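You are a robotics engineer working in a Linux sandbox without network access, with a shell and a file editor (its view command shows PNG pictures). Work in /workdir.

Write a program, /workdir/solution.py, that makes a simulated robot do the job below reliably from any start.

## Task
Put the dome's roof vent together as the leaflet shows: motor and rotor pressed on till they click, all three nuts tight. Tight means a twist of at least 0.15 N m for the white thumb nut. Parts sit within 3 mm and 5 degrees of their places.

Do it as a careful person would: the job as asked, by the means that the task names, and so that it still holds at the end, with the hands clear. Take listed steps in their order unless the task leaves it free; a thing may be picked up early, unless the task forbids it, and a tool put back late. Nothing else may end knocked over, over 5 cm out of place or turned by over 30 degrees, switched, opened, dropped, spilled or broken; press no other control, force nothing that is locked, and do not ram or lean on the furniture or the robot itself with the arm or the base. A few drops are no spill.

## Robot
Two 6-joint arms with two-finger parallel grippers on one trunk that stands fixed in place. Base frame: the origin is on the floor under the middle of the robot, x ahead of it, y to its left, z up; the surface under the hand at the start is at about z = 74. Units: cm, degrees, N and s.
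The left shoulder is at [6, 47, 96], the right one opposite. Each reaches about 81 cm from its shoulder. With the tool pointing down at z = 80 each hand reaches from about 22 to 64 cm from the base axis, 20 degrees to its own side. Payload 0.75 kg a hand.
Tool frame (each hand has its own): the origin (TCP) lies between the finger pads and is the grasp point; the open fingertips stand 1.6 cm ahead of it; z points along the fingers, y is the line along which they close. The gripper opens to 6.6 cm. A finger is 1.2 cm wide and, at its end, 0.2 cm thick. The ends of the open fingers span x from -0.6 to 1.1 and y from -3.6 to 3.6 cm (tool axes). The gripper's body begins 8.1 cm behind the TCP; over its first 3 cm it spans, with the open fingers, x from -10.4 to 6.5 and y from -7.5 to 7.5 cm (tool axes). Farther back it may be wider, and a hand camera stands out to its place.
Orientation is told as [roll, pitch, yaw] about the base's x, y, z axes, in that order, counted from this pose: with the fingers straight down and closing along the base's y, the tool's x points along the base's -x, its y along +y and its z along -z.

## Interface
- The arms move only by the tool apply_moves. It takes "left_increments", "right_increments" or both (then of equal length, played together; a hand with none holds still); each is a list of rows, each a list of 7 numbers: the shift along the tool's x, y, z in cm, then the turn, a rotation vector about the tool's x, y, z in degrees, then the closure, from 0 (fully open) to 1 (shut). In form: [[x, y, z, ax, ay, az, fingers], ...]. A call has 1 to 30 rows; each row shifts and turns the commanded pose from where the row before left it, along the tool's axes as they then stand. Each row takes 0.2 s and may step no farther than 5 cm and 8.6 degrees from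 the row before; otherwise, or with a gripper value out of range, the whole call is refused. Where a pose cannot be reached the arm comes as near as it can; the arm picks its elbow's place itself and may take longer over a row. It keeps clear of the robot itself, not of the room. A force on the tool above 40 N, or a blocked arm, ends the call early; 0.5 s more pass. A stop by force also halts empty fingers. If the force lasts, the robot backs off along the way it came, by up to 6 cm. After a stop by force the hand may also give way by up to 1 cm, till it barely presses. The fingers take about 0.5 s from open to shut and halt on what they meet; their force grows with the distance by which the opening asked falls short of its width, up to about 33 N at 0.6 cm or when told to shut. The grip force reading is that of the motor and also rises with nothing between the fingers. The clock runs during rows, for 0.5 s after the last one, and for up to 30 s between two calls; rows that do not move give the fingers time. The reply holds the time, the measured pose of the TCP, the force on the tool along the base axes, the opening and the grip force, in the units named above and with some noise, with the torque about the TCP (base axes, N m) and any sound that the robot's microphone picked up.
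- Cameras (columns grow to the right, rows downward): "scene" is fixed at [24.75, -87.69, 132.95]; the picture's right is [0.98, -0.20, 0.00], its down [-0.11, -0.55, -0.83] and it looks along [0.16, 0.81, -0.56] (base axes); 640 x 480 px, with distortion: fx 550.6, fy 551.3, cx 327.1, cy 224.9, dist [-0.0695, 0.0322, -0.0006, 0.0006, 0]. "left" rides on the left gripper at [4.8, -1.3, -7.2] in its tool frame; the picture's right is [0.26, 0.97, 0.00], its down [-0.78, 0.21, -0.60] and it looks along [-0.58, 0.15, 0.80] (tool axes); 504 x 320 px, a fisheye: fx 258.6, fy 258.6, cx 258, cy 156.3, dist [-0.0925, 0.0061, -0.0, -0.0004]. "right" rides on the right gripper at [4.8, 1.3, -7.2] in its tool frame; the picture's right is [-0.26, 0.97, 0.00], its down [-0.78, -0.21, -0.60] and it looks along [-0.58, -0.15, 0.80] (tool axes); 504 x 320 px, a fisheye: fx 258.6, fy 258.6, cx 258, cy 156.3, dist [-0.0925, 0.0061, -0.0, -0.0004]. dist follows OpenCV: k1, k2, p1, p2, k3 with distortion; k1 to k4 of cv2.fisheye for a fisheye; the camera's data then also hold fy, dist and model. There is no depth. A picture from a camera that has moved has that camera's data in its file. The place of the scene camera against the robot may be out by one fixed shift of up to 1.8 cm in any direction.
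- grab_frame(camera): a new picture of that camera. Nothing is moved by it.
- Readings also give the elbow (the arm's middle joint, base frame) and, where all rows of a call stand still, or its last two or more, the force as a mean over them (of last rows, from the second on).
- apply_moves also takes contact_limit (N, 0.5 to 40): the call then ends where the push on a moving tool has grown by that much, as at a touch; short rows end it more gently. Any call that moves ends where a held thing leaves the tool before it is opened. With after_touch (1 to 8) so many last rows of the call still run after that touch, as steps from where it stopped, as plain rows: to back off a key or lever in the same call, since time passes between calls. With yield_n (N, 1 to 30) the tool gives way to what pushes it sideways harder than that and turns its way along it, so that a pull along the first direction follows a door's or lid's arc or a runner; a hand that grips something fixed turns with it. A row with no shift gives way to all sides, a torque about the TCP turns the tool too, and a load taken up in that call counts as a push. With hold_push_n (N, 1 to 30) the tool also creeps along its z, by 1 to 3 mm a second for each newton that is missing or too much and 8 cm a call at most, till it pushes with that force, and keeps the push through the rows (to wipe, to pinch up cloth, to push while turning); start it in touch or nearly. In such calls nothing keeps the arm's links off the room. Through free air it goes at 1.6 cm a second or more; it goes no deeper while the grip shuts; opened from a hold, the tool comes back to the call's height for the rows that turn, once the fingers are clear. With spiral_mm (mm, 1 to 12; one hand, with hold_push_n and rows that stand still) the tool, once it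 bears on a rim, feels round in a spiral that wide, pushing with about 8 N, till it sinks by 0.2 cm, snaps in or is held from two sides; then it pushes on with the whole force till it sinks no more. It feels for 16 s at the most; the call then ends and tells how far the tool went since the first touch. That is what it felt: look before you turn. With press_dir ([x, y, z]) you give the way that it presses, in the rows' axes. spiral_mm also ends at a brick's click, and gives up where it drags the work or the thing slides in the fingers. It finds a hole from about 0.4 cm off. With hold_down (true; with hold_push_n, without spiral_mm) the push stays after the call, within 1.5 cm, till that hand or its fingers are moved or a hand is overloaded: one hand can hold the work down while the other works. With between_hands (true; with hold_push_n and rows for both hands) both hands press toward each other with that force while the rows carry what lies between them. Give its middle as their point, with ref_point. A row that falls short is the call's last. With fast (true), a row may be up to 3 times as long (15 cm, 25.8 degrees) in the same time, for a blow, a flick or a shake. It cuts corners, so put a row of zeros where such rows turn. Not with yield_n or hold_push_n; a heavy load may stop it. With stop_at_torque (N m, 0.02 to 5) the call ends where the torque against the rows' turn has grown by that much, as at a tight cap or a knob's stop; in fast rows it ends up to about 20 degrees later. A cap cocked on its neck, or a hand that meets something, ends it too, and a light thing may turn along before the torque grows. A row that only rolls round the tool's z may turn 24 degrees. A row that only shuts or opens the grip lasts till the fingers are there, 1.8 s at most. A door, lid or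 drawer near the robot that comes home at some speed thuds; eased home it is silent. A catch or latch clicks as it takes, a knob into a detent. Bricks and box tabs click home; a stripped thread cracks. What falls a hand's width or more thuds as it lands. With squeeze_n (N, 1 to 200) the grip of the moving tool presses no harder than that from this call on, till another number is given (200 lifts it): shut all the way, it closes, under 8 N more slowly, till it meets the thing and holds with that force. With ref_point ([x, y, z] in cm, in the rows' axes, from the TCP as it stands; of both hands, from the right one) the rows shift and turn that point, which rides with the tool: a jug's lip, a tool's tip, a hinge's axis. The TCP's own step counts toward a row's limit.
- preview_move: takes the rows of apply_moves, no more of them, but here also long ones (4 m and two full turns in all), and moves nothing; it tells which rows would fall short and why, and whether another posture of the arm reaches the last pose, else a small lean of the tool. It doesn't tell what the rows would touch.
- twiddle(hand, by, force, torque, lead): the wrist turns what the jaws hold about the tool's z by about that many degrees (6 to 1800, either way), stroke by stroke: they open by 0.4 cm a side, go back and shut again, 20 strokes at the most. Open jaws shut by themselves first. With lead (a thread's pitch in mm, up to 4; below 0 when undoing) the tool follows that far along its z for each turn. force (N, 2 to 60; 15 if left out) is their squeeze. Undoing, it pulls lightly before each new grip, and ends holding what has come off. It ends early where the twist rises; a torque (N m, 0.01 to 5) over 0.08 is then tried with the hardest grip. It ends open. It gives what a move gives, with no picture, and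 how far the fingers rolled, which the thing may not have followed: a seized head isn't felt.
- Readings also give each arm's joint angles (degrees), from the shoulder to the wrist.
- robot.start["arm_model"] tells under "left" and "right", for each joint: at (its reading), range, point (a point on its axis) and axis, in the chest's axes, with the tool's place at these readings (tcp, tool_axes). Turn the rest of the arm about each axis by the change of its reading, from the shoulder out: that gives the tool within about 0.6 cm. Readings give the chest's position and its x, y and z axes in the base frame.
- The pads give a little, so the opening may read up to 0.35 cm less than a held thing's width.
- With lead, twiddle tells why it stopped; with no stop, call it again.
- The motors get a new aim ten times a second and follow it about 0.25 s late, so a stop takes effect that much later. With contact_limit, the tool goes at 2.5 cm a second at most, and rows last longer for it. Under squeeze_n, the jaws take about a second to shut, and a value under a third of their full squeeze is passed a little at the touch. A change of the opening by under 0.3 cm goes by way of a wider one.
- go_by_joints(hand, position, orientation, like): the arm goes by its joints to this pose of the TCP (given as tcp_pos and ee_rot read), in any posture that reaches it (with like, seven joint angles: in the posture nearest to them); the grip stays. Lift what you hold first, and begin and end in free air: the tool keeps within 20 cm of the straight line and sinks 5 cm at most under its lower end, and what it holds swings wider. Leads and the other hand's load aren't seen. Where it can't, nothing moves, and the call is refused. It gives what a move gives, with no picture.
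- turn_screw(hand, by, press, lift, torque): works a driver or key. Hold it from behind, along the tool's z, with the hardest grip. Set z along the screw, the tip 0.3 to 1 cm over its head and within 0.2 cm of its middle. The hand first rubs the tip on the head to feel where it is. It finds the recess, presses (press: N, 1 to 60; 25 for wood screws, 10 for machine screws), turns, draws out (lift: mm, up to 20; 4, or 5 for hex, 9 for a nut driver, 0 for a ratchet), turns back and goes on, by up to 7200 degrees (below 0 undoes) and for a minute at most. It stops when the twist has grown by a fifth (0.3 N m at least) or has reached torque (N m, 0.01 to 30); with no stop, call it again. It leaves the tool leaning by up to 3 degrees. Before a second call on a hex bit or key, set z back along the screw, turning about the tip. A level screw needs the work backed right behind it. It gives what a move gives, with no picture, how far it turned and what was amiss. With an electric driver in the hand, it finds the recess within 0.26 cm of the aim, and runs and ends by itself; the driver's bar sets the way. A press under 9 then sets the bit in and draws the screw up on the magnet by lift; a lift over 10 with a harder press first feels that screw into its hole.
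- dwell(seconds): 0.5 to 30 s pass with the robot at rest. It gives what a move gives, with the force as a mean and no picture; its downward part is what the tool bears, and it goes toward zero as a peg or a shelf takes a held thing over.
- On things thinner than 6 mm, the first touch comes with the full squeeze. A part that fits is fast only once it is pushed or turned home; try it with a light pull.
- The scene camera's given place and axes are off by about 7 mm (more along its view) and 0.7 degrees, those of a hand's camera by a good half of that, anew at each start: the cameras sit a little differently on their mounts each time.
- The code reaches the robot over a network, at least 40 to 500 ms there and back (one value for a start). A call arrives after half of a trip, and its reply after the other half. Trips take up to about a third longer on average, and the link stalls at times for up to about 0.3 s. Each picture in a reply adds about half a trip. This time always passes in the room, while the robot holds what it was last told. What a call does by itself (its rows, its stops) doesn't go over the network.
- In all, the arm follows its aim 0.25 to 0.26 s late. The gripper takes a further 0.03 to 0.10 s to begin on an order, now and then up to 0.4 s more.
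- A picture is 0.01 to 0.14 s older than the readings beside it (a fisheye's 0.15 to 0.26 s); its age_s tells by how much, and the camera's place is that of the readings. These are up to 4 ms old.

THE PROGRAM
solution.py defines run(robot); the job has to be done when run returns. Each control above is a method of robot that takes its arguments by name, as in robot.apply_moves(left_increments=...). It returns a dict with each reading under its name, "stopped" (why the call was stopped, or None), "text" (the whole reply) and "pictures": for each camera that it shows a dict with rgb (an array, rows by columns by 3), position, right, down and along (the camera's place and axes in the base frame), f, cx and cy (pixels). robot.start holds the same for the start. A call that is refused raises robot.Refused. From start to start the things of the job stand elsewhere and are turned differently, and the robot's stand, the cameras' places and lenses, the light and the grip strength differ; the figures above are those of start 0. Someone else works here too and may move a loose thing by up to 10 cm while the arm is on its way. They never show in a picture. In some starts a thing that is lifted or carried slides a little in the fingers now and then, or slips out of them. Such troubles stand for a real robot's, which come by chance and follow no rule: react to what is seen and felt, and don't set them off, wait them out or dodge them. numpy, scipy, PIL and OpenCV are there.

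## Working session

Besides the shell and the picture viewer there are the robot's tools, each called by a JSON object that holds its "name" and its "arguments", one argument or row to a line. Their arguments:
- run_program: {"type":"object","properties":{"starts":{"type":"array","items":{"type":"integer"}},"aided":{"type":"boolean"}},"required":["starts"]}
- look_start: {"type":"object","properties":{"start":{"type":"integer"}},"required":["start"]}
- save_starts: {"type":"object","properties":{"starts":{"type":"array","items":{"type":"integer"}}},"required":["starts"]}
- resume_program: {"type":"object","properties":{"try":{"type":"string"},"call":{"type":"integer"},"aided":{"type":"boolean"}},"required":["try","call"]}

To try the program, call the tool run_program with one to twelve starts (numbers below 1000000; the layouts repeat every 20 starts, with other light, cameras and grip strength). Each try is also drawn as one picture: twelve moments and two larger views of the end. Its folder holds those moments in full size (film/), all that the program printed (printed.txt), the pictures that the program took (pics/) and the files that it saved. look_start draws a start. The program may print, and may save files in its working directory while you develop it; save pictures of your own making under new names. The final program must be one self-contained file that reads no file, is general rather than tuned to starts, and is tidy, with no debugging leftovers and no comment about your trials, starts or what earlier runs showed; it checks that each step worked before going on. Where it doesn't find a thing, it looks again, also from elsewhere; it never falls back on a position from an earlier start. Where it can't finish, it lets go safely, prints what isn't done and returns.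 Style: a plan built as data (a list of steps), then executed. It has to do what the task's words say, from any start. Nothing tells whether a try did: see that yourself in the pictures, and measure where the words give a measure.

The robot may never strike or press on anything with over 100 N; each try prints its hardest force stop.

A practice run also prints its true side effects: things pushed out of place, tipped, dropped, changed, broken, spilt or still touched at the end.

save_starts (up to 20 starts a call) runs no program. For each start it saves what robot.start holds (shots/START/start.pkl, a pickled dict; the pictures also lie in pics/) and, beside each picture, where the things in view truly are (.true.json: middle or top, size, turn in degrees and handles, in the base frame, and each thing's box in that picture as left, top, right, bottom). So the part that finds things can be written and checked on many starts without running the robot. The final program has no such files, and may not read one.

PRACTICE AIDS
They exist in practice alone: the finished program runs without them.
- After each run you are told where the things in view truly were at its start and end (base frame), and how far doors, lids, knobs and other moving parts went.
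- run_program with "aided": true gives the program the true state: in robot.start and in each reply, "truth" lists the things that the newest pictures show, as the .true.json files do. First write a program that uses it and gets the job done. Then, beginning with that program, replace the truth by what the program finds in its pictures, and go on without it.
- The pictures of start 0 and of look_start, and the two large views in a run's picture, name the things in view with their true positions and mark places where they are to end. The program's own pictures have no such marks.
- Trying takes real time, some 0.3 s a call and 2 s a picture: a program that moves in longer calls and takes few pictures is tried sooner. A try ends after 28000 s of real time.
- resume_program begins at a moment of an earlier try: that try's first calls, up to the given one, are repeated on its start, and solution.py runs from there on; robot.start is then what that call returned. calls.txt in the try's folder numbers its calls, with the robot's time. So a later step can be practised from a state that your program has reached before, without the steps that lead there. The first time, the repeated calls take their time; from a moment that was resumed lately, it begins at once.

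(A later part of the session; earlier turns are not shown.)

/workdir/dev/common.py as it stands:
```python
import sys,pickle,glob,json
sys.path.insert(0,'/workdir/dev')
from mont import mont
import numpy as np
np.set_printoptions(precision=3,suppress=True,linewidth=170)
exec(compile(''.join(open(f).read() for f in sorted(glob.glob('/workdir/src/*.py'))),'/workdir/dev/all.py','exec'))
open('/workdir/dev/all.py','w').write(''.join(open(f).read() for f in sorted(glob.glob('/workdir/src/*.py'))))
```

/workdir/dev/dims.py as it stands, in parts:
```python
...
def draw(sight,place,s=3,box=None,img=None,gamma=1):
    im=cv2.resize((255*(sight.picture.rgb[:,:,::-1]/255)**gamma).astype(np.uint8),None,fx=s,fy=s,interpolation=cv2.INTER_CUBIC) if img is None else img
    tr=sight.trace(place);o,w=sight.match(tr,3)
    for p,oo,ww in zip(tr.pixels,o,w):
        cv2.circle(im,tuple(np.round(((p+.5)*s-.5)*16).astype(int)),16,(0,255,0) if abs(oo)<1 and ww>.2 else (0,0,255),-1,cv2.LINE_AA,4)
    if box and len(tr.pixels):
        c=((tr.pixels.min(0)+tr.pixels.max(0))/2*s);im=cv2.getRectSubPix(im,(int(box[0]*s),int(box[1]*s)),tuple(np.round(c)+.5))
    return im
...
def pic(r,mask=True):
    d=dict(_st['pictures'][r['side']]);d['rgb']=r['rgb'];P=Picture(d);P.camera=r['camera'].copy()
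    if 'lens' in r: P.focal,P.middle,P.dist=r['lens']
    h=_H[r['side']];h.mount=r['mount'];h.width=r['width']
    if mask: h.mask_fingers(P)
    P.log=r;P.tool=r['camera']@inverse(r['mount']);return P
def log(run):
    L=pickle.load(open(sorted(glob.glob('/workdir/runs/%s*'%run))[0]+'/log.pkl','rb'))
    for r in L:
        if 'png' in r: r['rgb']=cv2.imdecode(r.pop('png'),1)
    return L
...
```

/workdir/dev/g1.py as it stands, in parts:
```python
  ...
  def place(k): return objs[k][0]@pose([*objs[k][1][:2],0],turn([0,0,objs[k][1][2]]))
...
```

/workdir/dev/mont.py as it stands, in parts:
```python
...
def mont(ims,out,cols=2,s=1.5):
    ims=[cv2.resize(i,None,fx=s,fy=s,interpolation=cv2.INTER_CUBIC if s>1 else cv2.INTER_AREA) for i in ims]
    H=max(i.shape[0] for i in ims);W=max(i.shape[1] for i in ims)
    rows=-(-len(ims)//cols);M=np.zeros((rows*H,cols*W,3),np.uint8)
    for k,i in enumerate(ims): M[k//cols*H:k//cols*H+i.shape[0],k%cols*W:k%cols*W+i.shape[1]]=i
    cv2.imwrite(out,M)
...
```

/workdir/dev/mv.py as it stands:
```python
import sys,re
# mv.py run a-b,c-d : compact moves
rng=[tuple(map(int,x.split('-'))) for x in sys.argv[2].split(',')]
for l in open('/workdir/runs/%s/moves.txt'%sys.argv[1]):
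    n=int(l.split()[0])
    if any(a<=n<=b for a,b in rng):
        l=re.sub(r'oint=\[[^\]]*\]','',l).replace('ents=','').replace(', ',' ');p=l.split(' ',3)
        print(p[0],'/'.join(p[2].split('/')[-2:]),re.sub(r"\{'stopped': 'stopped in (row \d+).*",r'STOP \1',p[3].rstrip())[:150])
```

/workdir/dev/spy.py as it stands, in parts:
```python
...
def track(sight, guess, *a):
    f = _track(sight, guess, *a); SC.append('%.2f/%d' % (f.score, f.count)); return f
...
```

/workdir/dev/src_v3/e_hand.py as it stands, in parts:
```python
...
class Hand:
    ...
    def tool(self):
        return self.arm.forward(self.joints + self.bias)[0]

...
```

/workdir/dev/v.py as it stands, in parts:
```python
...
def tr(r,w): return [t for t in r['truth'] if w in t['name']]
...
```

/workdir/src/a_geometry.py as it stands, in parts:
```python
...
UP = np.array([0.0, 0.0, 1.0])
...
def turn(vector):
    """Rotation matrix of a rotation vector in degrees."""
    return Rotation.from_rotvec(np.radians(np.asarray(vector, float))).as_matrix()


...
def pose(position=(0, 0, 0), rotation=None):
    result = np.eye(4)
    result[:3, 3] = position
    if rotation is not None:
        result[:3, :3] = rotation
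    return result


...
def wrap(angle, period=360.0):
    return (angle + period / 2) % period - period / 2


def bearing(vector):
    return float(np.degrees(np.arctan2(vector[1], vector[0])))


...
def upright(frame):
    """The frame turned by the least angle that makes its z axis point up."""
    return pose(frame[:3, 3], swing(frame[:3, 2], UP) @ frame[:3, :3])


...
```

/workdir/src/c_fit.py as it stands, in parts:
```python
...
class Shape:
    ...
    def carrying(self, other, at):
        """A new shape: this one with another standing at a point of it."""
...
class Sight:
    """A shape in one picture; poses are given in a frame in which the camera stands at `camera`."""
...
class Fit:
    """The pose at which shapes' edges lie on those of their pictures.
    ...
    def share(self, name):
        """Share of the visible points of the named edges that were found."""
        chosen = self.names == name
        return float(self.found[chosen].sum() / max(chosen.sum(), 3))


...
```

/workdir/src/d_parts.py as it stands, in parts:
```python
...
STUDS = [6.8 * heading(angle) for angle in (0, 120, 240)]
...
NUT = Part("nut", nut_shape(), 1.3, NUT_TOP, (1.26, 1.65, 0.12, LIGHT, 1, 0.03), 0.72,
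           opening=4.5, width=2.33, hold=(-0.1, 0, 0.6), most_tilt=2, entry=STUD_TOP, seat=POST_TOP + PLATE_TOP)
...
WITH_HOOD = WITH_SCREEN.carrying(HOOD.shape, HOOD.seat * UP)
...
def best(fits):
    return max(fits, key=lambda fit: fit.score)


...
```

{"name": "run_program", "arguments": {
  "starts": [43,58,53,47],
  "aided": true
}}

```text
start 43: the program ran to its end; ended at 912 s after 649 calls; force stops 0; side effects: none; picture: runs/037_start43/film.png
truly, at the start (base frame, cm): vent housing middle [48.2, -14.2, 77.8], turned -90.0 degrees; insect screen middle [49.8, -35.3, 75.4], turned -97.0 degrees; solar hood middle [50.7, 5.8, 75.0], turned -90.0 degrees; fan motor middle [28.9, -12.6, 75.7], turned -125.0 degrees; fan rotor middle [35.0, -31.6, 75.0], turned -82.0 degrees; white thumb nut middle [33.3, 9.0, 74.8], turned -103.0 degrees; white thumb nut middle [28.3, -0.9, 74.8], turned -76.0 degrees; white thumb nut middle [35.1, -1.1, 74.8], turned -124.0 degrees; vent leaflet middle [72.0, -31.2, 87.3], turned -90.0 degrees; brass post middle [35.7, -59.2, 79.8], turned -90.0 degrees; green mosaic pane middle [54.7, -52.9, 79.4], turned 0.0 degrees
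truly, at the end (base frame, cm): vent housing middle [48.1, -15.1, 77.8], turned -83.0 degrees; insect screen middle [48.1, -15.1, 78.8], turned -77.0 degrees; solar hood middle [48.1, -15.1, 81.2], turned -82.0 degrees; white thumb nut middle [44.0, -9.7, 81.5], turned 134.0 degrees; white thumb nut middle [45.5, -21.4, 81.5], turned -44.0 degrees; white thumb nut middle [54.8, -14.3, 81.5], turned 36.0 degrees; brass post middle [35.7, -59.2, 79.8], turned -90.0 degrees; brass post middle [40.7, -59.2, 79.8], turned -90.0 degrees; brass post middle [35.7, -64.2, 79.8], turned -90.0 degrees; green mosaic pane middle [54.7, -52.9, 79.4], turned 0.0 degrees; brass post middle [40.7, -64.2, 79.8], turned -90.0 degrees; yellow mosaic pane middle [54.7, -56.5, 79.4], turned 0.0 degrees; post holder middle [38.2, -64.2, 74.9], turned -90.0 degrees; brass post middle [35.7, -69.2, 79.8], turned -90.0 degrees; purple mosaic pane middle [54.7, -60.1, 79.4], turned 0.0 degrees; brass post middle [40.7, -69.2, 79.8], turned -90.0 degrees
truly, parts that move: dome door turns from 0 (shut) to 95 (open) degrees: 0 at the start, 0 to 0 on the way, 0 at the end
The vent is put together.
 real 1956 cpu 31

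start 58: the program ran to its end; ended at 789 s after 653 calls; force stops 0; side effects: none; picture: runs/037_start58/film.png
truly, at the start (base frame, cm): vent housing middle [47.2, -14.0, 77.8], turned -69.0 degrees; insect screen middle [51.7, -37.2, 75.4], turned -76.0 degrees; solar hood middle [50.7, 5.8, 75.0], turned -90.0 degrees; fan motor middle [29.6, -17.3, 75.7], turned -70.0 degrees; fan rotor middle [35.3, -30.0, 75.0], turned -103.0 degrees; white thumb nut middle [37.3, 13.1, 74.8], turned -90.0 degrees; white thumb nut middle [29.8, 0.9, 74.8], turned -91.0 degrees; white thumb nut middle [33.9, -2.7, 74.8], turned -60.0 degrees; brass post middle [35.7, -59.2, 79.8], turned -90.0 degrees; brass post middle [40.7, -59.2, 79.8], turned -90.0 degrees; green mosaic pane middle [54.7, -52.9, 79.4], turned 0.0 degrees
truly, at the end (base frame, cm): vent housing middle [47.8, -15.4, 77.8], turned -66.0 degrees; insect screen middle [47.8, -15.3, 78.8], turned -31.0 degrees; solar hood middle [47.8, -15.4, 81.2], turned -67.0 degrees; white thumb nut middle [42.3, -11.4, 81.5], turned 169.0 degrees; white thumb nut middle [54.0, -12.7, 81.5], turned 52.0 degrees; white thumb nut middle [47.1, -22.2, 81.5], turned -43.0 degrees; brass post middle [35.7, -59.2, 79.8], turned -90.0 degrees; brass post middle [40.7, -59.2, 79.8], turned -90.0 degrees; brass post middle [35.7, -64.2, 79.8], turned -90.0 degrees; brass post middle [40.7, -64.2, 79.8], turned -90.0 degrees; green mosaic pane middle [54.7, -52.9, 79.4], turned 0.0 degrees; yellow mosaic pane middle [54.7, -56.5, 79.4], turned 0.0 degrees; post holder middle [38.2, -64.2, 74.9], turned -90.0 degrees; brass post middle [35.7, -69.2, 79.8], turned -90.0 degrees; brass post middle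 [40.7, -69.2, 79.8], turned -90.0 degrees; purple mosaic pane middle [54.7, -60.1, 79.4], turned 0.0 degrees
truly, parts that move: dome door turns from 0 (shut) to 95 (open) degrees: 0 at the start, 0 to 0 on the way, 0 at the end
set the screen on its ledge: the screen was lost from sight as the hand came down
The vent is put together.
 real 1698 cpu 27

start 53: the program ran to its end; ended at 533 s after 480 calls; force stops 0; side effects: none; picture: runs/037_start53/film.png
truly, at the start (base frame, cm): vent housing middle [48.3, -13.6, 77.8], turned -81.0 degrees; insect screen middle [51.2, -33.7, 75.4], turned -85.0 degrees; solar hood middle [50.7, 5.8, 75.0], turned -90.0 degrees; fan motor middle [30.3, -18.9, 75.7], turned -52.0 degrees; fan rotor middle [35.1, -30.9, 75.0], turned -106.0 degrees; white thumb nut middle [29.9, 8.5, 74.8], turned -111.0 degrees; white thumb nut middle [30.4, 0.4, 74.8], turned -81.0 degrees; white thumb nut middle [30.8, -8.9, 74.8], turned -106.0 degrees; brass post middle [35.7, -59.2, 79.8], turned -90.0 degrees; brass post middle [40.7, -59.2, 79.8], turned -90.0 degrees; green mosaic pane middle [54.7, -52.9, 79.4], turned 0.0 degrees
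truly, at the end (base frame, cm): vent housing middle [49.2, -14.0, 77.8], turned -169.0 degrees; solar hood middle [49.2, -14.1, 81.2], turned -169.0 degrees; white thumb nut middle [38.5, -21.7, 75.2], turned 138.0 degrees; white thumb nut middle [49.3, -19.7, 81.5], turned 84.0 degrees; white thumb nut middle [42.8, -11.9, 81.5], turned -139.0 degrees; brass post middle [35.7, -59.2, 79.8], turned -90.0 degrees; brass post middle [40.7, -59.2, 79.8], turned -90.0 degrees; brass post middle [35.7, -64.2, 79.8], turned -90.0 degrees; green mosaic pane middle [54.7, -52.9, 79.4], turned 0.0 degrees; brass post middle [40.7, -64.2, 79.8], turned -90.0 degrees; yellow mosaic pane middle [54.7, -56.5, 79.4], turned 0.0 degrees; post holder middle [38.2, -64.2, 74.9], turned -90.0 degrees; brass post middle [35.7, -69.2, 79.8], turned -90.0 degrees; purple mosaic pane middle [54.7, -60.1, 79.4], turned 0.0 degrees; brass post middle [40.7, -69.2, 79.8], turned -90.0 degrees; purple mosaic pane middle [54.7, -63.7, 79.4], turned 0.0 degrees
truly, parts that move: dome door turns from 0 (shut) to 95 (open) degrees: 0 at the start, 0 to 0 on the way, 0 at the end
start the second nut: the nut was not seen on its stud
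start the second nut: the nut was not seen to sit well in the fingers
start the second nut: no nut was found
start the second nut: no nut was found
Not done: start the second nut; tighten the second nut; turn the third stud to the front; start the third nut; tighten the third n
 real 960 cpu 31

start 47: the program ran to its end; ended at 599 s after 425 calls; force stops 0; side effects: none; picture: runs/037_start47/film.png
truly, at the start (base frame, cm): vent housing middle [48.2, -14.2, 77.8], turned -90.0 degrees; insect screen middle [52.5, -35.7, 75.4], turned -91.0 degrees; solar hood middle [50.7, 5.8, 75.0], turned -90.0 degrees; fan motor middle [28.9, -11.8, 75.7], turned -88.0 degrees; fan rotor middle [35.0, -28.8, 75.0], turned -82.0 degrees; white thumb nut middle [35.0, 8.1, 74.8], turned -96.0 degrees; white thumb nut middle [30.4, 0.0, 74.8], turned -90.0 degrees; white thumb nut middle [37.0, -1.9, 74.8], turned -81.0 degrees; vent leaflet middle [72.0, -31.2, 87.3], turned -90.0 degrees; green mosaic pane middle [54.7, -52.9, 79.4], turned 0.0 degrees; brass post middle [40.7, -59.2, 79.8], turned -90.0 degrees; yellow mosaic pane middle [54.7, -56.5, 79.4], turned 0.0 degrees; brass post middle [35.7, -59.2, 79.8], turned -90.0 degrees; purple mosaic pane middle [54.7, -60.1, 79.4], turned 0.0 degrees; brass post middle [40.7, -64.2, 79.8], turned -90.0 degrees; brass post middle [35.7, -64.2, 79.8], turned -90.0 degrees
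truly, at the end (base frame, cm): vent housing middle [49.4, -14.6, 77.8], turned -174.0 degrees; insect screen middle [49.5, -14.6, 78.8], turned -152.0 degrees; solar hood middle [49.4, -14.6, 81.2], turned -174.0 degrees; white thumb nut middle [46.9, -20.6, 81.5], turned 69.0 degrees; white thumb nut middle [43.2, -11.8, 81.5], turned -145.0 degrees; white thumb nut middle [43.5, -17.8, 81.5], turned 156.0 degrees; brass post middle [35.7, -59.2, 79.8], turned -90.0 degrees; brass post middle [40.7, -59.2, 79.8], turned -90.0 degrees; brass post middle [35.7, -64.2, 79.8], turned -90.0 degrees; brass post middle [40.7, -64.2, 79.8], turned -90.0 degrees; green mosaic pane middle [54.7, -52.9, 79.4], turned 0.0 degrees; yellow mosaic pane middle [54.7, -56.5, 79.4], turned 0.0 degrees; post holder middle [38.2, -64.2, 74.9], turned -90.0 degrees; brass post middle [35.7, -69.2, 79.8], turned -90.0 degrees; brass post middle [40.7, -69.2, 79.8], turned -90.0 degrees; purple mosaic pane middle [54.7, -60.1, 79.4], turned 0.0 degrees
truly, parts that move: dome door turns from 0 (shut) to 95 (open) degrees: 0 at the start, 0 to 0 on the way, 0 at the end
start the second nut: the nut was not seen on its stud
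start the second nut: the nut was not seen on its stud
start the second nut: no nut was found
start the second nut: no nut was found
Not done: start the second nut; tighten the second nut; turn the third stud to the front; start the third nut; tighten the third n
 real 1040 cpu 30
```

```bash
cd /workdir; for s in 53 47; do sed -n '/== turn the second/,/no nut/p' runs/037_start$s/out.txt | sed -E 's/( [0-9]\.[0-9]{2}\/[0-9]+){20,}/ MANY/; s/, / /g; s/  */ /g; s/ lag .*//' | grep -v "notice" | cut -c1-200 | head -16; done
```

```text
== turn the second stud to the front
> 305 317.2 let_go right 3
> 317 334.3 let_go right 4
 322 overlook True 0.57/327 TRUE [48.5 -13.6 77.8] y-173 t0 b[-0.2 0.3 -0.4 2.4]
CHECK 8 322 t 339.8 real 663
== start the second nut
> 322 339.8 take right nut [30.18 0.34 73.94] y0.0 t[-0. -0.]
 340 take True r0.92 r0.92 r0.90 r0.59 r0.64 r0.65 r0.61 0.87/78 0.84/78 0.82/78 0.91/51 G [ 0.29 -0.01 2.12] [0.2 0.4] TRUE [30.4 0.5 74.9] y-81 t0 | [48.5 -13.6 77.8] y-173 t0 
> 342 360.1 insert [-3.4 5.89 0. ] 197.70 0.28
 343 gauge [-3.76 5.26 10.17] y-6.9 t[-0.7 0.4] 0.78/54 0.48/296 G [ 0.29 -0.03 2.13] [0.4 0.5] TRUE [47.9 -20.1 85.0] y52 t1 | [48.5 -13.6 77.8] y-173 t0 
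 345 gauge [-2.97 5.85 8.7 ] y-5.7 t[-1. 0.1] 0.82/53 0.51/278 G [ 0.28 -0.03 2.15] [0.3 0.6] TRUE [47.3 -20.2 83.4] y53 t1 | [48.5 -13.6 77.8] y-173 t0 
 352 gauge [-3.33 5.84 7.75] y-5.8 t[-0.8 0.4] 0.80/53 0.52/271 G [ 0.28 -0.02 2.14] [0.4 0.6] TRUE [47.7 -20.4 82.6] y53 t1 | [48.5 -13.6 77.8] y-173 t0 
 354 gauge [-3.33 5.98 6.86] y-5.8 t[-0.5 -0.3] 0.87/53 0.51/263 G [ 0.29 -0.02 2.12] [0.4 0.4] TRUE [47.6 -20.5 81.7] y53 t0 | [48.5 -13.6 77.8] y-173 t0 
 356 stroke False G [ 0.29 -0.02 2.12] [0.4 0.4] TRUE [47.7 -19.8 81.5] y81 t0 | [48.7 -13.8 77.8] y-174 t0 L1 R10 z0.42 tw0.16 329
 360 see_nut MANY TRUE [48.6 -20.0 81.5] y87 t0 | [49.2 -14.0 77.8] y-169 t0 
start the second nut: the nut was not seen on its stud
== turn the second stud to the front
> 267 360.1 let_go right 3
> 281 381.9 let_go right 4
 286 overlook True 0.61/294 TRUE [47.9 -14.6 77.8] y-174 t0 b[ 0. -0.2 0.6 -0.6]
CHECK 8 286 t 388.6 real 736
== start the second nut
> 286 388.6 take right nut [37.13 -1.37 73.85] y-0.0 t[-0. -0.]
 295 take True r0.90 r0.90 0.86/77 0.84/77 0.86/53 G [0.23 0. 1.98] [ 0.3 -0. ] TRUE [37.0 -1.9 74.8] y-81 t0 | [47.9 -14.6 77.8] y-174 t0 
> 297 405.2 insert [-3.4 5.89 0. ] 197.54 0.28
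 298 gauge [-2.88 5.94 10.14] y-1.5 t[-0.5 -1.3] 0.77/53 0.52/264 G [ 0.22 -0. 1.97] [0.7 0. ] TRUE [46.5 -21.0 85.0] y61 t1 | [47.9 -14.6 77.8] y-174 t0 
 300 gauge [-3.5 5.8 8.86] y-1.3 t[-0.8 -1.1] 0.83/53 0.55/248 G [0.23 0. 1.96] [1.1 0.1] TRUE [47.1 -21.3 83.7] y61 t0 | [47.9 -14.6 77.8] y-174 t0 
 302 gauge [-3.48 5.83 7.98] y-1.0 t[-0.9 -1. ] 0.80/53 0.55/227 G [ 0.22 -0. 1.98] [1.2 0.1] TRUE [47.0 -21.3 82.8] y61 t0 | [47.9 -14.6 77.8] y-174 t0 
 304 gauge [-3.33 5.83 6.98] y-1.4 t[-1.3 -1. ] 0.85/53 0.60/197 G [ 0.23 -0. 1.98] [1.1 0.1] TRUE [46.9 -21.2 81.8] y61 t0 | [47.9 -14.6 77.8] y-174 t0 
 306 stroke True G [ 0.23 -0. 1.98] [1.1 0.1] TRUE [47.2 -20.8 81.5] y93 t0 | [48.7 -15.4 77.8] y177 t0 L0 R7 z0.31 tw0.00 330
 310 see_nut MANY TRUE [44.5 -18.5 81.5] y147 t0 | [49.4 -14.6 77.8] y-174 t0 
start the second nut: the nut was not seen on its stud
```

```bash
cd /workdir && python3 dev/n.py 037 | sed -E 's/\| S n[^|]* (3[0-9][0-9]|6[0-9][0-9]|9[0-9][0-9]|13[0-9][0-9]) //g' | cut -c1-900; cat dev/show.py dev/v.py
```

```text
# /workdir/runs/037_start43

== start the first nut: [ck6 call 181 t207.1 r294]
== tighten the first nut: | S n1.6/-137 h-87 L-1 R11 z0.53 tw-0.03 1646 | S n1.5/-107 h-86 L14 R13 z0.70 tw0.05 1976 <! 232 294.0 apply_moves tq> | S! n1.5/4 h-85 L3 R-0 z0.58 tw-0.16 2240 | W0.31 n1.5/-29 h-85 L11 R5 z0.58 tw0.21 2296 | W0.35 n1.5/-40 h-85 L12 R3 z0.46 tw0.31 2352 | W0.32 n1.5/-46 h-85 L12 R4 z0.56 tw0.32 2408 [ck7 call 275 t359.6 r696]
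== turn the second stud to the front: [ck8 call 294 t387.6 r742]
== start the second nut: t435.5 r818]
== tighten the second nut: | S n1.6/-154 h168 L-1 R14 z0.50 tw0.04 1645 524.2 apply_moves tq> | S! n1.5/-23 h169 L2 R-0 z0.41 tw-0.15 2263 | W0.35 n1.5/-52 h169 L13 R8 z0.25 tw0.35 2319 | W0.34 n1.5/-66 h169 L14 R5 z0.51 tw0.15 2375 | W0.35 n1.5/-73 h169 L13 R7 z0.41 tw0.10 2431 [ck10 call 430 t588.9 r1248]
== turn the third stud to the front: [ck11 call 465 t642.2 r1348]
== start the third nut: [ck12 call 536 t727.0 r1466]
== tighten the third nut: | S n1.6/-154 h49 L-0 R14 z0.60 tw-0.00 1646 | S n1.6/-109 h49 L12 R14 z0.53 tw0.03 1975 | S! n1.5/-60 h49 L13 R12 z0.46 tw0.35 2303 | W0.37 n1.5/-80 h49 L12 R9 z0.39 tw0.28 2359 | W0.38 n1.5/-87 h49 L12 R5 z0.34 tw0.27 2415 | W0.30 n1.5/-94 h49 L12 R7 z0.46 tw0.30 2471 [ck13 call 629 t879.7 r1901]
== turn the vent to how it first stood: [ck14 call 648 t908.7 r1953]
== take the hands clear: <The vent is put together.>
# /workdir/runs/037_start47

== start the first nut: [ck6 call 183 t218.6 r310]
== tighten the first nut: | S n1.6/-109 h-87 L-0 R10 z0.75 tw-0.01 1645 | S n1.6/-64 h-87 L11 R11 z0.58 tw0.02 1974 | S! n1.5/-16 h-87 L13 R11 z0.54 tw0.28 2303 | W0.34 n1.5/-45 h-87 L13 R7 z0.48 tw0.33 2359 | W0.43 n1.5/-57 h-87 L12 R6 z0.51 tw0.43 2415 [ck7 call 266 t358.4 r676]
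== turn the second stud to the front: [ck8 call 286 t388.6 r736]
== start the second nut: <start the second nut: the nut was not seen on its stud> <start the second nut: the nut was not seen on its stud> <start the second nut: no nut was found> <start the second nut: no nut was found> <Not done: start the second nut; tighten the second nut; turn the third stud to the front; start the third nut; tighten the third nut; turn t> [ck14 call 424 t595.5 r1036]
== take the hands clear:
# /workdir/runs/037_start53

== start the first nut: [ck6 call 231 t204.9 r330]
== tighten the first nut: | S n1.6/-151 h-84 L1 R11 z0.66 tw0.00 1646 | S n1.5/-115 h-83 L13 R12 z0.47 tw0.04 1975 <! 275 280.3 apply_moves tq> | S! n1.5/-9 h-83 L2 R1 z0.37 tw-0.22 2254 | W0.43 n1.5/-51 h-84 L11 R8 z0.40 tw0.43 2310 | W0.44 n1.5/-54 h-84 L12 R6 z0.58 tw0.44 2324 [ck7 call 304 t315.4 r610]
== turn the second stud to the front: [ck8 call 322 t339.8 r663]
== start the second nut: | S! n1.5/81 h-174 L1 R10 z0.42 tw0.16 329 <start the second nut: the nut was not seen on its stud> <start the second nut: the nut was not seen to sit well in the fingers> <start the second nut: no nut was found> <start the second nut: no nut was found> <Not done: start the second nut; tighten the second nut; turn the third stud to the front; start the third nut; tighten the third nut; turn t> [ck14 call 479 t529.7 r956]
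== take the hands clear:
# /workdir/runs/037_start58

== start the first nut: [ck6 call 237 t229.0 r365]
== tighten the first nut: | S n1.7/-67 h-76 L-1 R11 z0.41 tw0.01 1647 | S n1.6/-22 h-76 L13 R12 z0.66 tw0.03 1976 | S! n1.5/24 h-77 L12 R13 z0.53 tw0.24 2305 | W0.28 n1.5/-14 h-77 L12 R14 z0.46 tw0.28 2361 | W0.46 n1.5/-54 h-77 L12 R5 z0.39 tw0.46 2417 [ck7 call 320 t352.1 r694]
== turn the second stud to the front: [ck8 call 339 t377.9 r737]
== start the second nut: t426.2 r819]
== tighten the second nut: | S n1.6/-113 h-180 L-0 R14 z0.43 tw0.03 1647 | S n1.6/-67 h180 L13 R13 z0.43 tw-0.01 1976 | S! n1.5/-20 h180 L12 R13 z0.73 tw0.31 2305 | W0.43 n1.5/-59 h180 L13 R5 z0.69 tw0.43 2361 | W0.42 n1.5/-62 h180 L12 R8 z0.46 tw0.42 2375 [ck10 call 471 t541.7 r1134]
== turn the third stud to the front: [ck11 call 489 t567.8 r1184]
== start the third nut: [ck12 call 549 t634.5 r1286]
== tighten the third nut: | S n1.6/-115 h52 L1 R15 z0.83 tw0.05 1646 | S n1.6/-69 h51 L10 R12 z0.55 tw0.10 1975 | S! n1.5/-18 h49 L10 R12 z0.19 tw0.24 2304 | W0.48 n1.5/-60 h49 L10 R5 z0.58 tw0.48 2360 | W0.45 n1.5/-75 h49 L10 R8 z0.55 tw0.45 2388 [ck13 call 633 t759.3 r1648]
== turn the vent to how it first stood: [ck14 call 652 t785.4 r1695]
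== take the hands clear: <The vent is put together.>
from dims import *
# show.py run idx,idx,... scale cols [x0,y0,x1,y1]
L=log(sys.argv[1])
box=list(map(int,sys.argv[5].split(','))) if len(sys.argv)>5 else [0,0,504,320]
ims=[]
for a in sys.argv[2].split(','):
    r=[r for r in L if r['n']>=int(a[1:])][0] if a[0]=='n' else L[int(a)]
    im=(255*(r['rgb'][box[1]:box[3],box[0]:box[2],::-1]/255.)**.75).astype(np.uint8).copy();cv2.putText(im,str(r['n']),(2,12),0,.4,(0,255,255));ims.append(im)
mont(ims,'/workdir/pics/b.png',int(sys.argv[4]),float(sys.argv[3]))
from dims import *
PARTS = {p.name: p for p in (HOUSING, MOTOR, ROTOR, SCREEN, HOOD, NUT)}
def built(r):
    w=r['wanted']
    return WITH_HOOD if 'hood' not in w else WITH_SCREEN if 'screen' not in w else WITH_ROTOR if 'rotor' not in w else WITH_MOTOR if 'motor' not in w else HOUSING.shape
def at(L,n): return [r for r in L if r['n']>=n][0]
def tr(r,w): return [t for t in r['truth'] if w in t['name']]
if __name__=='__main__':
    ims=[]
    for a in sys.argv[1].split(','):
        if ':' in a: run,a=a.split(':');L=log(run)
        r=at(L,int(a));P=pic(r);cov=[];im=None
        if r['load'] and r['side']=='right':
            p=PARTS[r['load']];cov=[(p.shape,P.tool@r['grasp'])];im=draw(Sight(P,p.shape),P.tool@r['grasp'],2,gamma=.75)
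        S=Sight(P,built(r),covers=cov);f=track(S,r['site'] if r['side']=='right' or r['site_left'] is None else r['site_left'],[1,1,.5,1,1,3],24)
        im=draw(S,f.place,2,img=im,gamma=.75);cv2.putText(im,'%d %.2f'%(r['n'],f.score),(4,20),0,.6,(0,255,255));ims.append(im)
    mont(ims,'/workdir/pics/b.png',2,float(sys.argv[2]) if len(sys.argv)>2 else .9)
```

```bash
cd /workdir && python3 dev/mv.py 037_start53 313-318; python3 dev/mv.py 037_start47 278-282; cat dev/dims.py | head -52; cat > dev/t21.py <<'EOF'
from v import *
def vent(r):
    s=WITH_HOOD
    for k,a in r['turned'].items():
        if a>2200: s=s.carrying(NUT.shape,STUDS[k]+NUT.seat*UP)
    return s
ims=[]
for run in sys.argv[1].split(','):
  L=log(run)
  for r in L:
    if 'overlook' in r['where'] and 'hood' not in r['wanted'] and 'turn_vent' in r['where']:
        P=pic(r);S=Sight(P,vent(r));ty=tr(r,'housing')[0]['yaw']-30
        fs=[track(S,upright(r['site'])@pose(rotation=turn([0,0,a])),[2,2,1,3,3,4],40) for a in range(-60,61,6)]
        d={}
        for f in fs:
            k=int(round(wrap(bearing(f.place[:3,0])-ty)/5)*5); d[k]=max(d.get(k,0),round(f.score,2))
        print(run,r['n'],sorted(d.items(),key=lambda x:-x[1])[:4])
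        if len(ims)<2: ims.append(draw(S,best(fs).place,2,gamma=.75))
mont(ims,'/workdir/pics/b.png',2,.6)
EOF
cd dev && python3 t21.py 037_start53,037_start47,037_start43,037_start58
```

```text
313 settle/move r 1 [48.27 -12.71 84.79] [-1.4 -1.9 90.3] F [2.1 1.7 3.1] T [-0.08 0.18 0.0] w 6.61 0.0
315 settle/move r 2 [48.32 -12.71 82.66] [-1.7 -2.0 90.3] F [1.9 2.6 2.8] T [-0.04 0.22 0.01] w 6.61 0.0
316 clasp/grip r 1 [48.28 -12.77 82.54] [-1.7 -1.8 90.4] F [-0.3 -0.6 6.0] T [-0.21 -0.08 -0.03] w 5.28 32.7
317 turn_vent/roll r 14  [48.97 -13.31 82.26] [2.0 -1.6 -10.4] F [6.2 5.7 12.8] T [-0.75 0.61 0.69] w 5.25 32.1
318 bear/move r 1 [48.97 -13.33 82.28] [2.0 -1.7 -10.6] F [-4.7 -3.0 -1.9] T [0.01 -0.17 -0.14] w 5.25 32.0
279 settle/move r 2 [47.98 -14.2 82.69] [0.0 0.7 92.0] F [1.9 1.9 3.0] T [-0.1 0.09 -0.01] w 6.6 0.1
280 clasp/grip r 1 [48.0 -14.24 82.57] [0.0 0.8 92.2] F [4.7 3.5 10.0] T [-0.16 0.49 -0.02] w 5.31 22.4
281 turn_vent/roll r 14  [48.46 -14.79 82.24] [-1.0 0.0 -13.8] F [3.4 4.4 7.2] T [0.44 -0.07 0.51] w 5.33 21.8
282 bear/move r 1 [48.45 -14.79 82.25] [-1.0 0.1 -13.8] F [-7.1 -5.5 -4.3] T [0.16 -0.24 0.01] w 5.33 22.2
from common import *
def draw(sight,place,s=3,box=None,img=None,gamma=1):
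    im=cv2.resize((255*(sight.picture.rgb[:,:,::-1]/255)**gamma).astype(np.uint8),None,fx=s,fy=s,interpolation=cv2.INTER_CUBIC) if img is None else img
    tr=sight.trace(place);o,w=sight.match(tr,3)
    for p,oo,ww in zip(tr.pixels,o,w):
        cv2.circle(im,tuple(np.round(((p+.5)*s-.5)*16).astype(int)),16,(0,255,0) if abs(oo)<1 and ww>.2 else (0,0,255),-1,cv2.LINE_AA,4)
    if box and len(tr.pixels):
        c=((tr.pixels.min(0)+tr.pixels.max(0))/2*s);im=cv2.getRectSubPix(im,(int(box[0]*s),int(box[1]*s)),tuple(np.round(c)+.5))
    return im
def bundle(make,d,free,pics,places,spread,iters=(4,3,2,2,2,2),covers=None,sig=0.3,exp=None):
    """dims + poses"""
    d0=dict(d);exp=exp or list(places)
    for reach in iters:
        n=len(free);N=np.eye(n)/sig**2;b=-np.array([d[k]-d0[k] for k in free])/sig**2;keep=[]
        shapes=[make({**d,k:d[k]+.01}) for k in free];sh=make(d);sc=[]
        for i,P in enumerate(pics):
            S=Sight(P,sh,covers=covers[i] if covers else ())
            f=Fit([S],places[i],spread,(reach,),expected=exp[i]);places[i]=f.place;sc.append(f.score)
            J,o,w,_=f.measure([S],reach);tr=S.trace(f.place);eye=inverse(tr.to_camera)[:3,3]
            D=np.array([np.sum((P.project(apply(tr.to_camera,s2.outline(eye)[0][tr.index]))-tr.pixels)*tr.left,1)/.01 for s2 in shapes]).T
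            w=w/(1+(o/(.5*reach))**2)**2
            A=J.T@(J*w[:,None])+np.diag(1/np.array(spread,float)**2);B=J.T@(D*w[:,None])
            dr=inverse(exp[i])@f.place;dr=np.r_[dr[:3,3],turn_of(dr)]
            N+=D.T@(D*w[:,None])-B.T@np.linalg.solve(A,B);b+=D.T@(w*o)-B.T@np.linalg.solve(A,J.T@(w*o)-dr/np.array(spread,float)**2)
        x=np.linalg.solve(N,b)
        for k,v in zip(free,x): d[k]+=v
    print({k:(round(float(d[k]),3),round(float(e),3)) for k,e in zip(free,np.sqrt(np.diag(np.linalg.inv(N))))},np.round(sc,2))
    return d
def darkmask(P):
    m=(cv2.GaussianBlur(P.rgb.max(2),(0,0),1.5)<48).astype(np.uint8)
    n,l=cv2.connectedComponents(m);m=np.isin(l,[k for k in np.unique(l[-1]) if k])
    P.usable[cv2.dilate(m.astype(np.uint8),np.ones((9,9)))>0]=0
    return P

_st=pickle.load(open('/workdir/shots/0/start.pkl','rb'))
class _R: start=_st
_H={s:Hand(_R,s) for s in ('left','right')}
def pic(r,mask=True):
    d=dict(_st['pictures'][r['side']]);d['rgb']=r['rgb'];P=Picture(d);P.camera=r['camera'].copy()
    if 'lens' in r: P.focal,P.middle,P.dist=r['lens']
    h=_H[r['side']];h.mount=r['mount'];h.width=r['width']
    if mask: h.mask_fingers(P)
    P.log=r;P.tool=r['camera']@inverse(r['mount']);return P
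def log(run):
    L=pickle.load(open(sorted(glob.glob('/workdir/runs/%s*'%run))[0]+'/log.pkl','rb'))
    for r in L:
        if 'png' in r: r['rgb']=cv2.imdecode(r.pop('png'),1)
    return L
def tpose(t):
    w=t['name'].split()[-1]
    return pose([*t['centre'][:2],(t['foot_top_z'][0]+t['foot_top_z'][1]-t['size'][2])/2 if t['foot_top_z'][0]>74.01 else 74],turn([0,0,t['yaw']+(144 if w=='rotor' else 90)]))
def desc(T): return '%s %s' % (T[:3, 3], turn_of(T))Traceback (most recent call last):
  File "/workdir/dev/t21.py", line 1, in <module>
    from v import *
  File "/workdir/dev/v.py", line 1, in <module>
    from dims import *
  File "/workdir/dev/dims.py", line 37, in <module>
    _H={s:Hand(_R,s) for s in ('left','right')}
          ~~~~^^^^^^
TypeError: Hand.__init__() missing 1 required positional argument: 'pair'
```

View /workdir/pics/b.png

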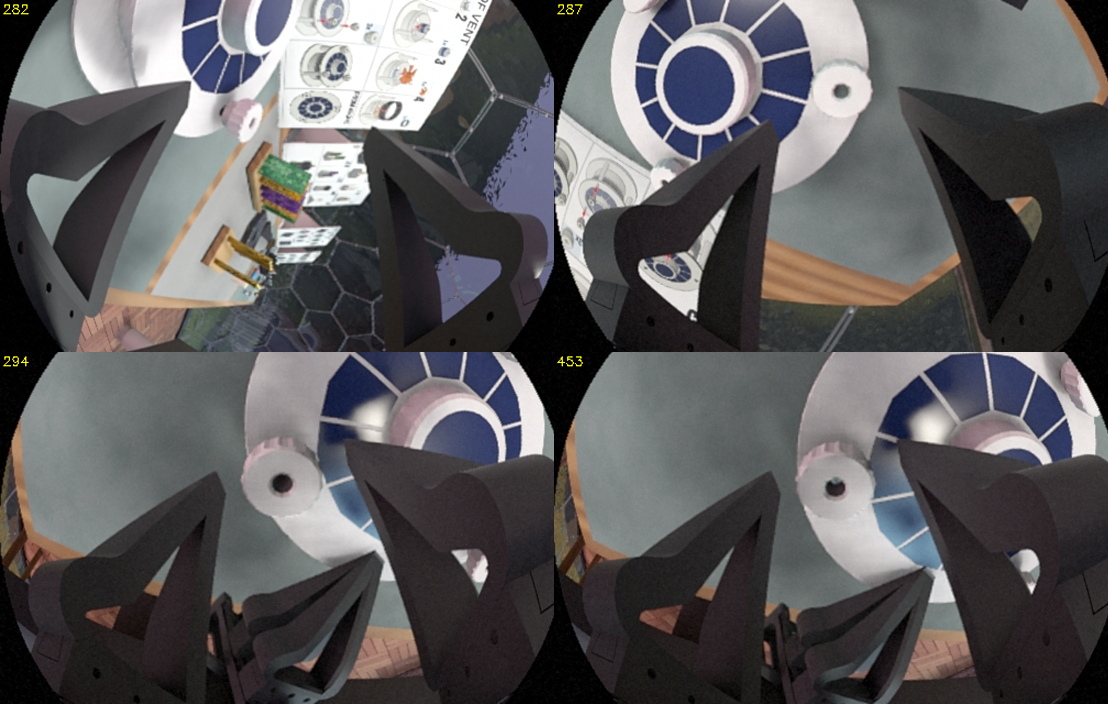

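```bash
cd /workdir/dev && sed -i 's/Hand(_R,s)/Hand(_R,s,[])/' dims.py && python3 t21.py 037_start53,037_start47,037_start43,037_start58
```

```text
037_start53 322 [(-35, 0.82), (-5, 0.8), (-65, 0.76), (25, 0.67)]
037_start47 286 [(0, 0.87), (-30, 0.86), (-60, 0.74), (30, 0.69)]
037_start43 294 [(0, 0.85), (-30, 0.8), (30, 0.69), (-15, 0.67)]
037_start43 448 [(0, 0.84), (-30, 0.73), (-60, 0.61), (30, 0.56)]
037_start43 452 [(0, 0.86), (-30, 0.7), (-60, 0.64), (60, 0.63)]
037_start43 465 [(0, 0.82), (-30, 0.7), (-25, 0.6), (-60, 0.59)]
037_start43 648 [(0, 0.79), (-30, 0.57), (-60, 0.53), (60, 0.53)]
037_start58 339 [(0, 0.82), (-60, 0.8), (-30, 0.78), (60, 0.68)]
037_start58 489 [(0, 0.86), (-60, 0.67), (-30, 0.65), (60, 0.65)]
037_start58 652 [(0, 0.8), (-30, 0.59), (-60, 0.52), (60, 0.52)]
```

View /workdir/pics/b.png

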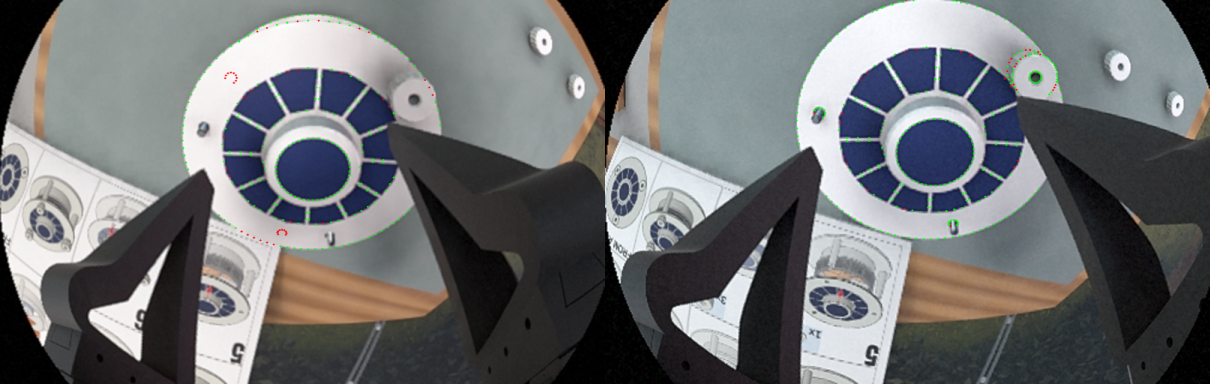

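```bash
cd /workdir/dev && cat > t22.py <<'EOF'
from v import *
import collections
def vent(r):
    s=WITH_HOOD; cur=max(r['turned'] or [0])
    for k,a in r['turned'].items():
        if a>2200 and (k<cur or 'tighten' not in r['where']): s=s.carrying(NUT.shape,STUDS[k]+NUT.seat*UP)
    return s
out=collections.defaultdict(list)
for run in sys.argv[1].split(','):
  L=log(run)
  for r in L:
    if 'hood' in r['wanted'] or r['side']!='right' or not tr(r,'housing'): continue
    kind=next((k for k in ('overlook','gauge','find_nut','see_nut','turn_vent') if k in r['where']),None)
    if not kind or (kind in('see_nut','gauge') and r['n']%3): continue
    P=pic(r);ty=tr(r,'housing')[0]['yaw']-30;cov=[]
    e=wrap(ty-bearing(r['site'][:3,0]))
    if abs(e)>6 and kind!='overlook': continue
    site=upright(r['site'])@pose(rotation=turn([0,0,e if abs(e)>6 else 0]))
    if kind=='gauge': cov=[(NUT.shape,P.tool@r['grasp'])]
    if kind in('see_nut','find_nut'): k=max(r['turned']);cov=[(NUT.shape,site@pose(STUDS[k]+(NUT.seat+.1*max(6-r['turned'][k]/360,0))*UP))]
    S=Sight(P,vent(r),covers=cov)
    f0=best(track(S,site@pose(rotation=turn([0,0,a])),[2,2,1,3,3,4],40) for a in (-4,0,4))
    fs=[Fit([S],f0.place@pose(rotation=turn([0,0,a])),[1,1,.5,1,1,4],(3,2)) for a in (0,30,-30,60,-60)]
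    out[kind].append([(f.score,f.share('hole'),(f.names=='hole').sum()) for f in fs])
for k,v in out.items():
    v=np.array(v);print(k,len(v),'score',np.percentile(v[:,0,0],[0,10,50]).round(2),'hole true',np.percentile(v[:,0,1],[0,10,50]).round(2),'n',np.percentile(v[:,0,2],[0,10,50]),'alias hole',np.percentile(v[:,1:,1].max(1),[50,90,100]).round(2),'margin',np.percentile((v[:,0,0]+.3*v[:,0,1])-(v[:,1:,0]+.3*v[:,1:,1]).max(1),[0,10,50]).round(2))
EOF
time python3 t22.py 037_start53,037_start47,037_start43,037_start58,036_start44
```

```text
gauge 16 score [0.83 0.86 0.89] hole true [0.54 0.57 0.76] n [ 9.  9. 16.] alias hole [0.   0.01 0.03] margin [0.19 0.21 0.27]
see_nut 35 score [0.82 0.84 0.89] hole true [0.57 0.59 0.75] n [9. 9. 9.] alias hole [0.   0.12 0.53] margin [0.11 0.17 0.22]
turn_vent 18 score [0.81 0.82 0.88] hole true [0.   0.   0.75] n [ 0.  0. 18.] alias hole [0.01 0.13 0.24] margin [0.11 0.21 0.23]
overlook 16 score [0.77 0.78 0.83] hole true [0.51 0.6  0.85] n [18.  28.5 34.5] alias hole [0.03 0.17 0.38] margin [0.12 0.17 0.28]
real	0m34.461s
user	0m34.653s
sys	0m0.381s
```

```bash
cd /workdir && sed -n '/== turn the third/,/== tighten the third/p' runs/037_start43/out.txt | sed -E 's/( [0-9]\.[0-9]{2}\/[0-9]+){20,}/ MANY/; s/, / /g; s/  */ /g; s/ lag .*//; s/ G \[[^]]*\] \[[^]]*\]//' | cut -c1-150; sed -n '/== set the screen/,/== set the hood/p' runs/037_start58/out.txt | sed -E 's/, / /g; s/  */ /g; s/ lag .*//' | cut -c1-190 | head -9
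```

```text
== turn the third stud to the front
> 431 590.9 let_go right 3
> 443 610.3 let_go right 4
 448 overlook False 0.55/370 TRUE [48.5 -15.1 77.8] y60 t0 b[-0.1 0. -0.2 2.2]
 452 overlook True 0.86/410 TRUE [48.5 -15.1 77.8] y60 t0 b[-0.2 0.2 -0.2 1.9]
> 460 637.0 let_go right 4
 465 overlook True 0.82/372 TRUE [48.5 -15.1 77.8] y48 t0 b[-0.2 0.2 -0.1 1.8]
CHECK 11 465 t 642.2 real 1348
== start the third nut
> 465 642.2 take left nut [33.72 8.75 73.96] y0.0 t[0. 0.]
 478 take True r0.91 r0.91 r0.56 r0.54 r0.62 r0.62 0.89/77 0.84/77 0.86/54 TRUE [33.2 9.0 74.9] y-105 t0 | [48.5 -15.1 77.8] y48 t0 
> 478 657.5 put_down left
> 482 662.9 let_go left 5
> 485 666.6 take right nut [34.75 1.11 74.04] y-3.9 t[ 0. -0.]
 500 take True r0.92 r0.93 r0.53 r0.51 0.90/77 0.86/77 0.87/54 TRUE [35.5 1.9 74.9] y-130 t0 | [48.5 -15.1 77.8] y48 t0 
> 502 691.3 insert [-3.4 -5.89 0. ] 196.84 0.28
 503 gauge [-3.29 -5.67 10.09] y120.2 t[ 0.9 -0.2] 0.75/54 0.91/270 TRUE [47.1 -21.5 84.9] y7 t1 | [48.5 -15.1 77.8] y48 t0 
 508 gauge [-3.21 -6. 8.87] y120.9 t[0.5 0.2] 0.73/54 0.91/259 TRUE [47.2 -21.8 83.6] y8 t0 | [48.5 -15.1 77.8] y48 t0 
 514 gauge [-3.33 -6.01 7.9 ] y121.1 t[1. 0.6] 0.77/54 0.90/255 TRUE [47.2 -21.8 82.7] y8 t0 | [48.5 -15.1 77.8] y48 t0 
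 519 gauge [-3.21 -5.99 8. ] y120.9 t[0.7 0.4] 0.77/54 0.90/254 TRUE [47.2 -21.7 82.8] y7 t0 | [48.5 -15.1 77.8] y48 t0 
 527 gauge [-3.46 -5.93 7.26] y120.8 t[1.5 0.3] 0.84/54 0.90/246 TRUE [47.1 -21.8 82.1] y6 t0 | [48.5 -15.1 77.8] y48 t0 
 529 stroke True TRUE [47.1 -21.8 82.0] y27 t0 | [48.5 -15.1 77.8] y48 t0 L-0 R16 z0.97 tw0.06 330
 533 see_nut [-3.41 -5.91 7.2 ] y-0.0 t[-0. -0.5] 0.91/244 0.77/78 TRUE [47.1 -21.8 82.0] y26 t0 | [48.5 -15.1 77.8] y48 t0 
CHECK 12 536 t 727.0 real 1466
== tighten the third nut
== set the screen on its ledge
> 86 85.7 take right screen [ 52.59 -36.36 73.61] y-0.0 t[0. 0.]
 91 take RAISED r0.80 r0.80 r0.80 0.09/108 TRUE [49.9 -42.8 75.4] y-74 t0 | [47.2 -14.0 77.8] y-69 t0 
set the screen on its ledge: the screen was lost from sight as the hand came down
> 91 91.4 recover
> 91 91.4 let_go right 5
 96 overlook True 0.82/312 TRUE [47.2 -14.0 77.8] y-69 t0 b[ 0. -0.1 1.1 -2.3]
 98 notice h[50.7 6.6] n[29.6 1. ] n[36.7 13.3] n[33.8 -2.4] 
 100 notice n[36.7 13.3] h[50.8 6.7] n[30.2 1.2] n[34.3 -2.3] 
```

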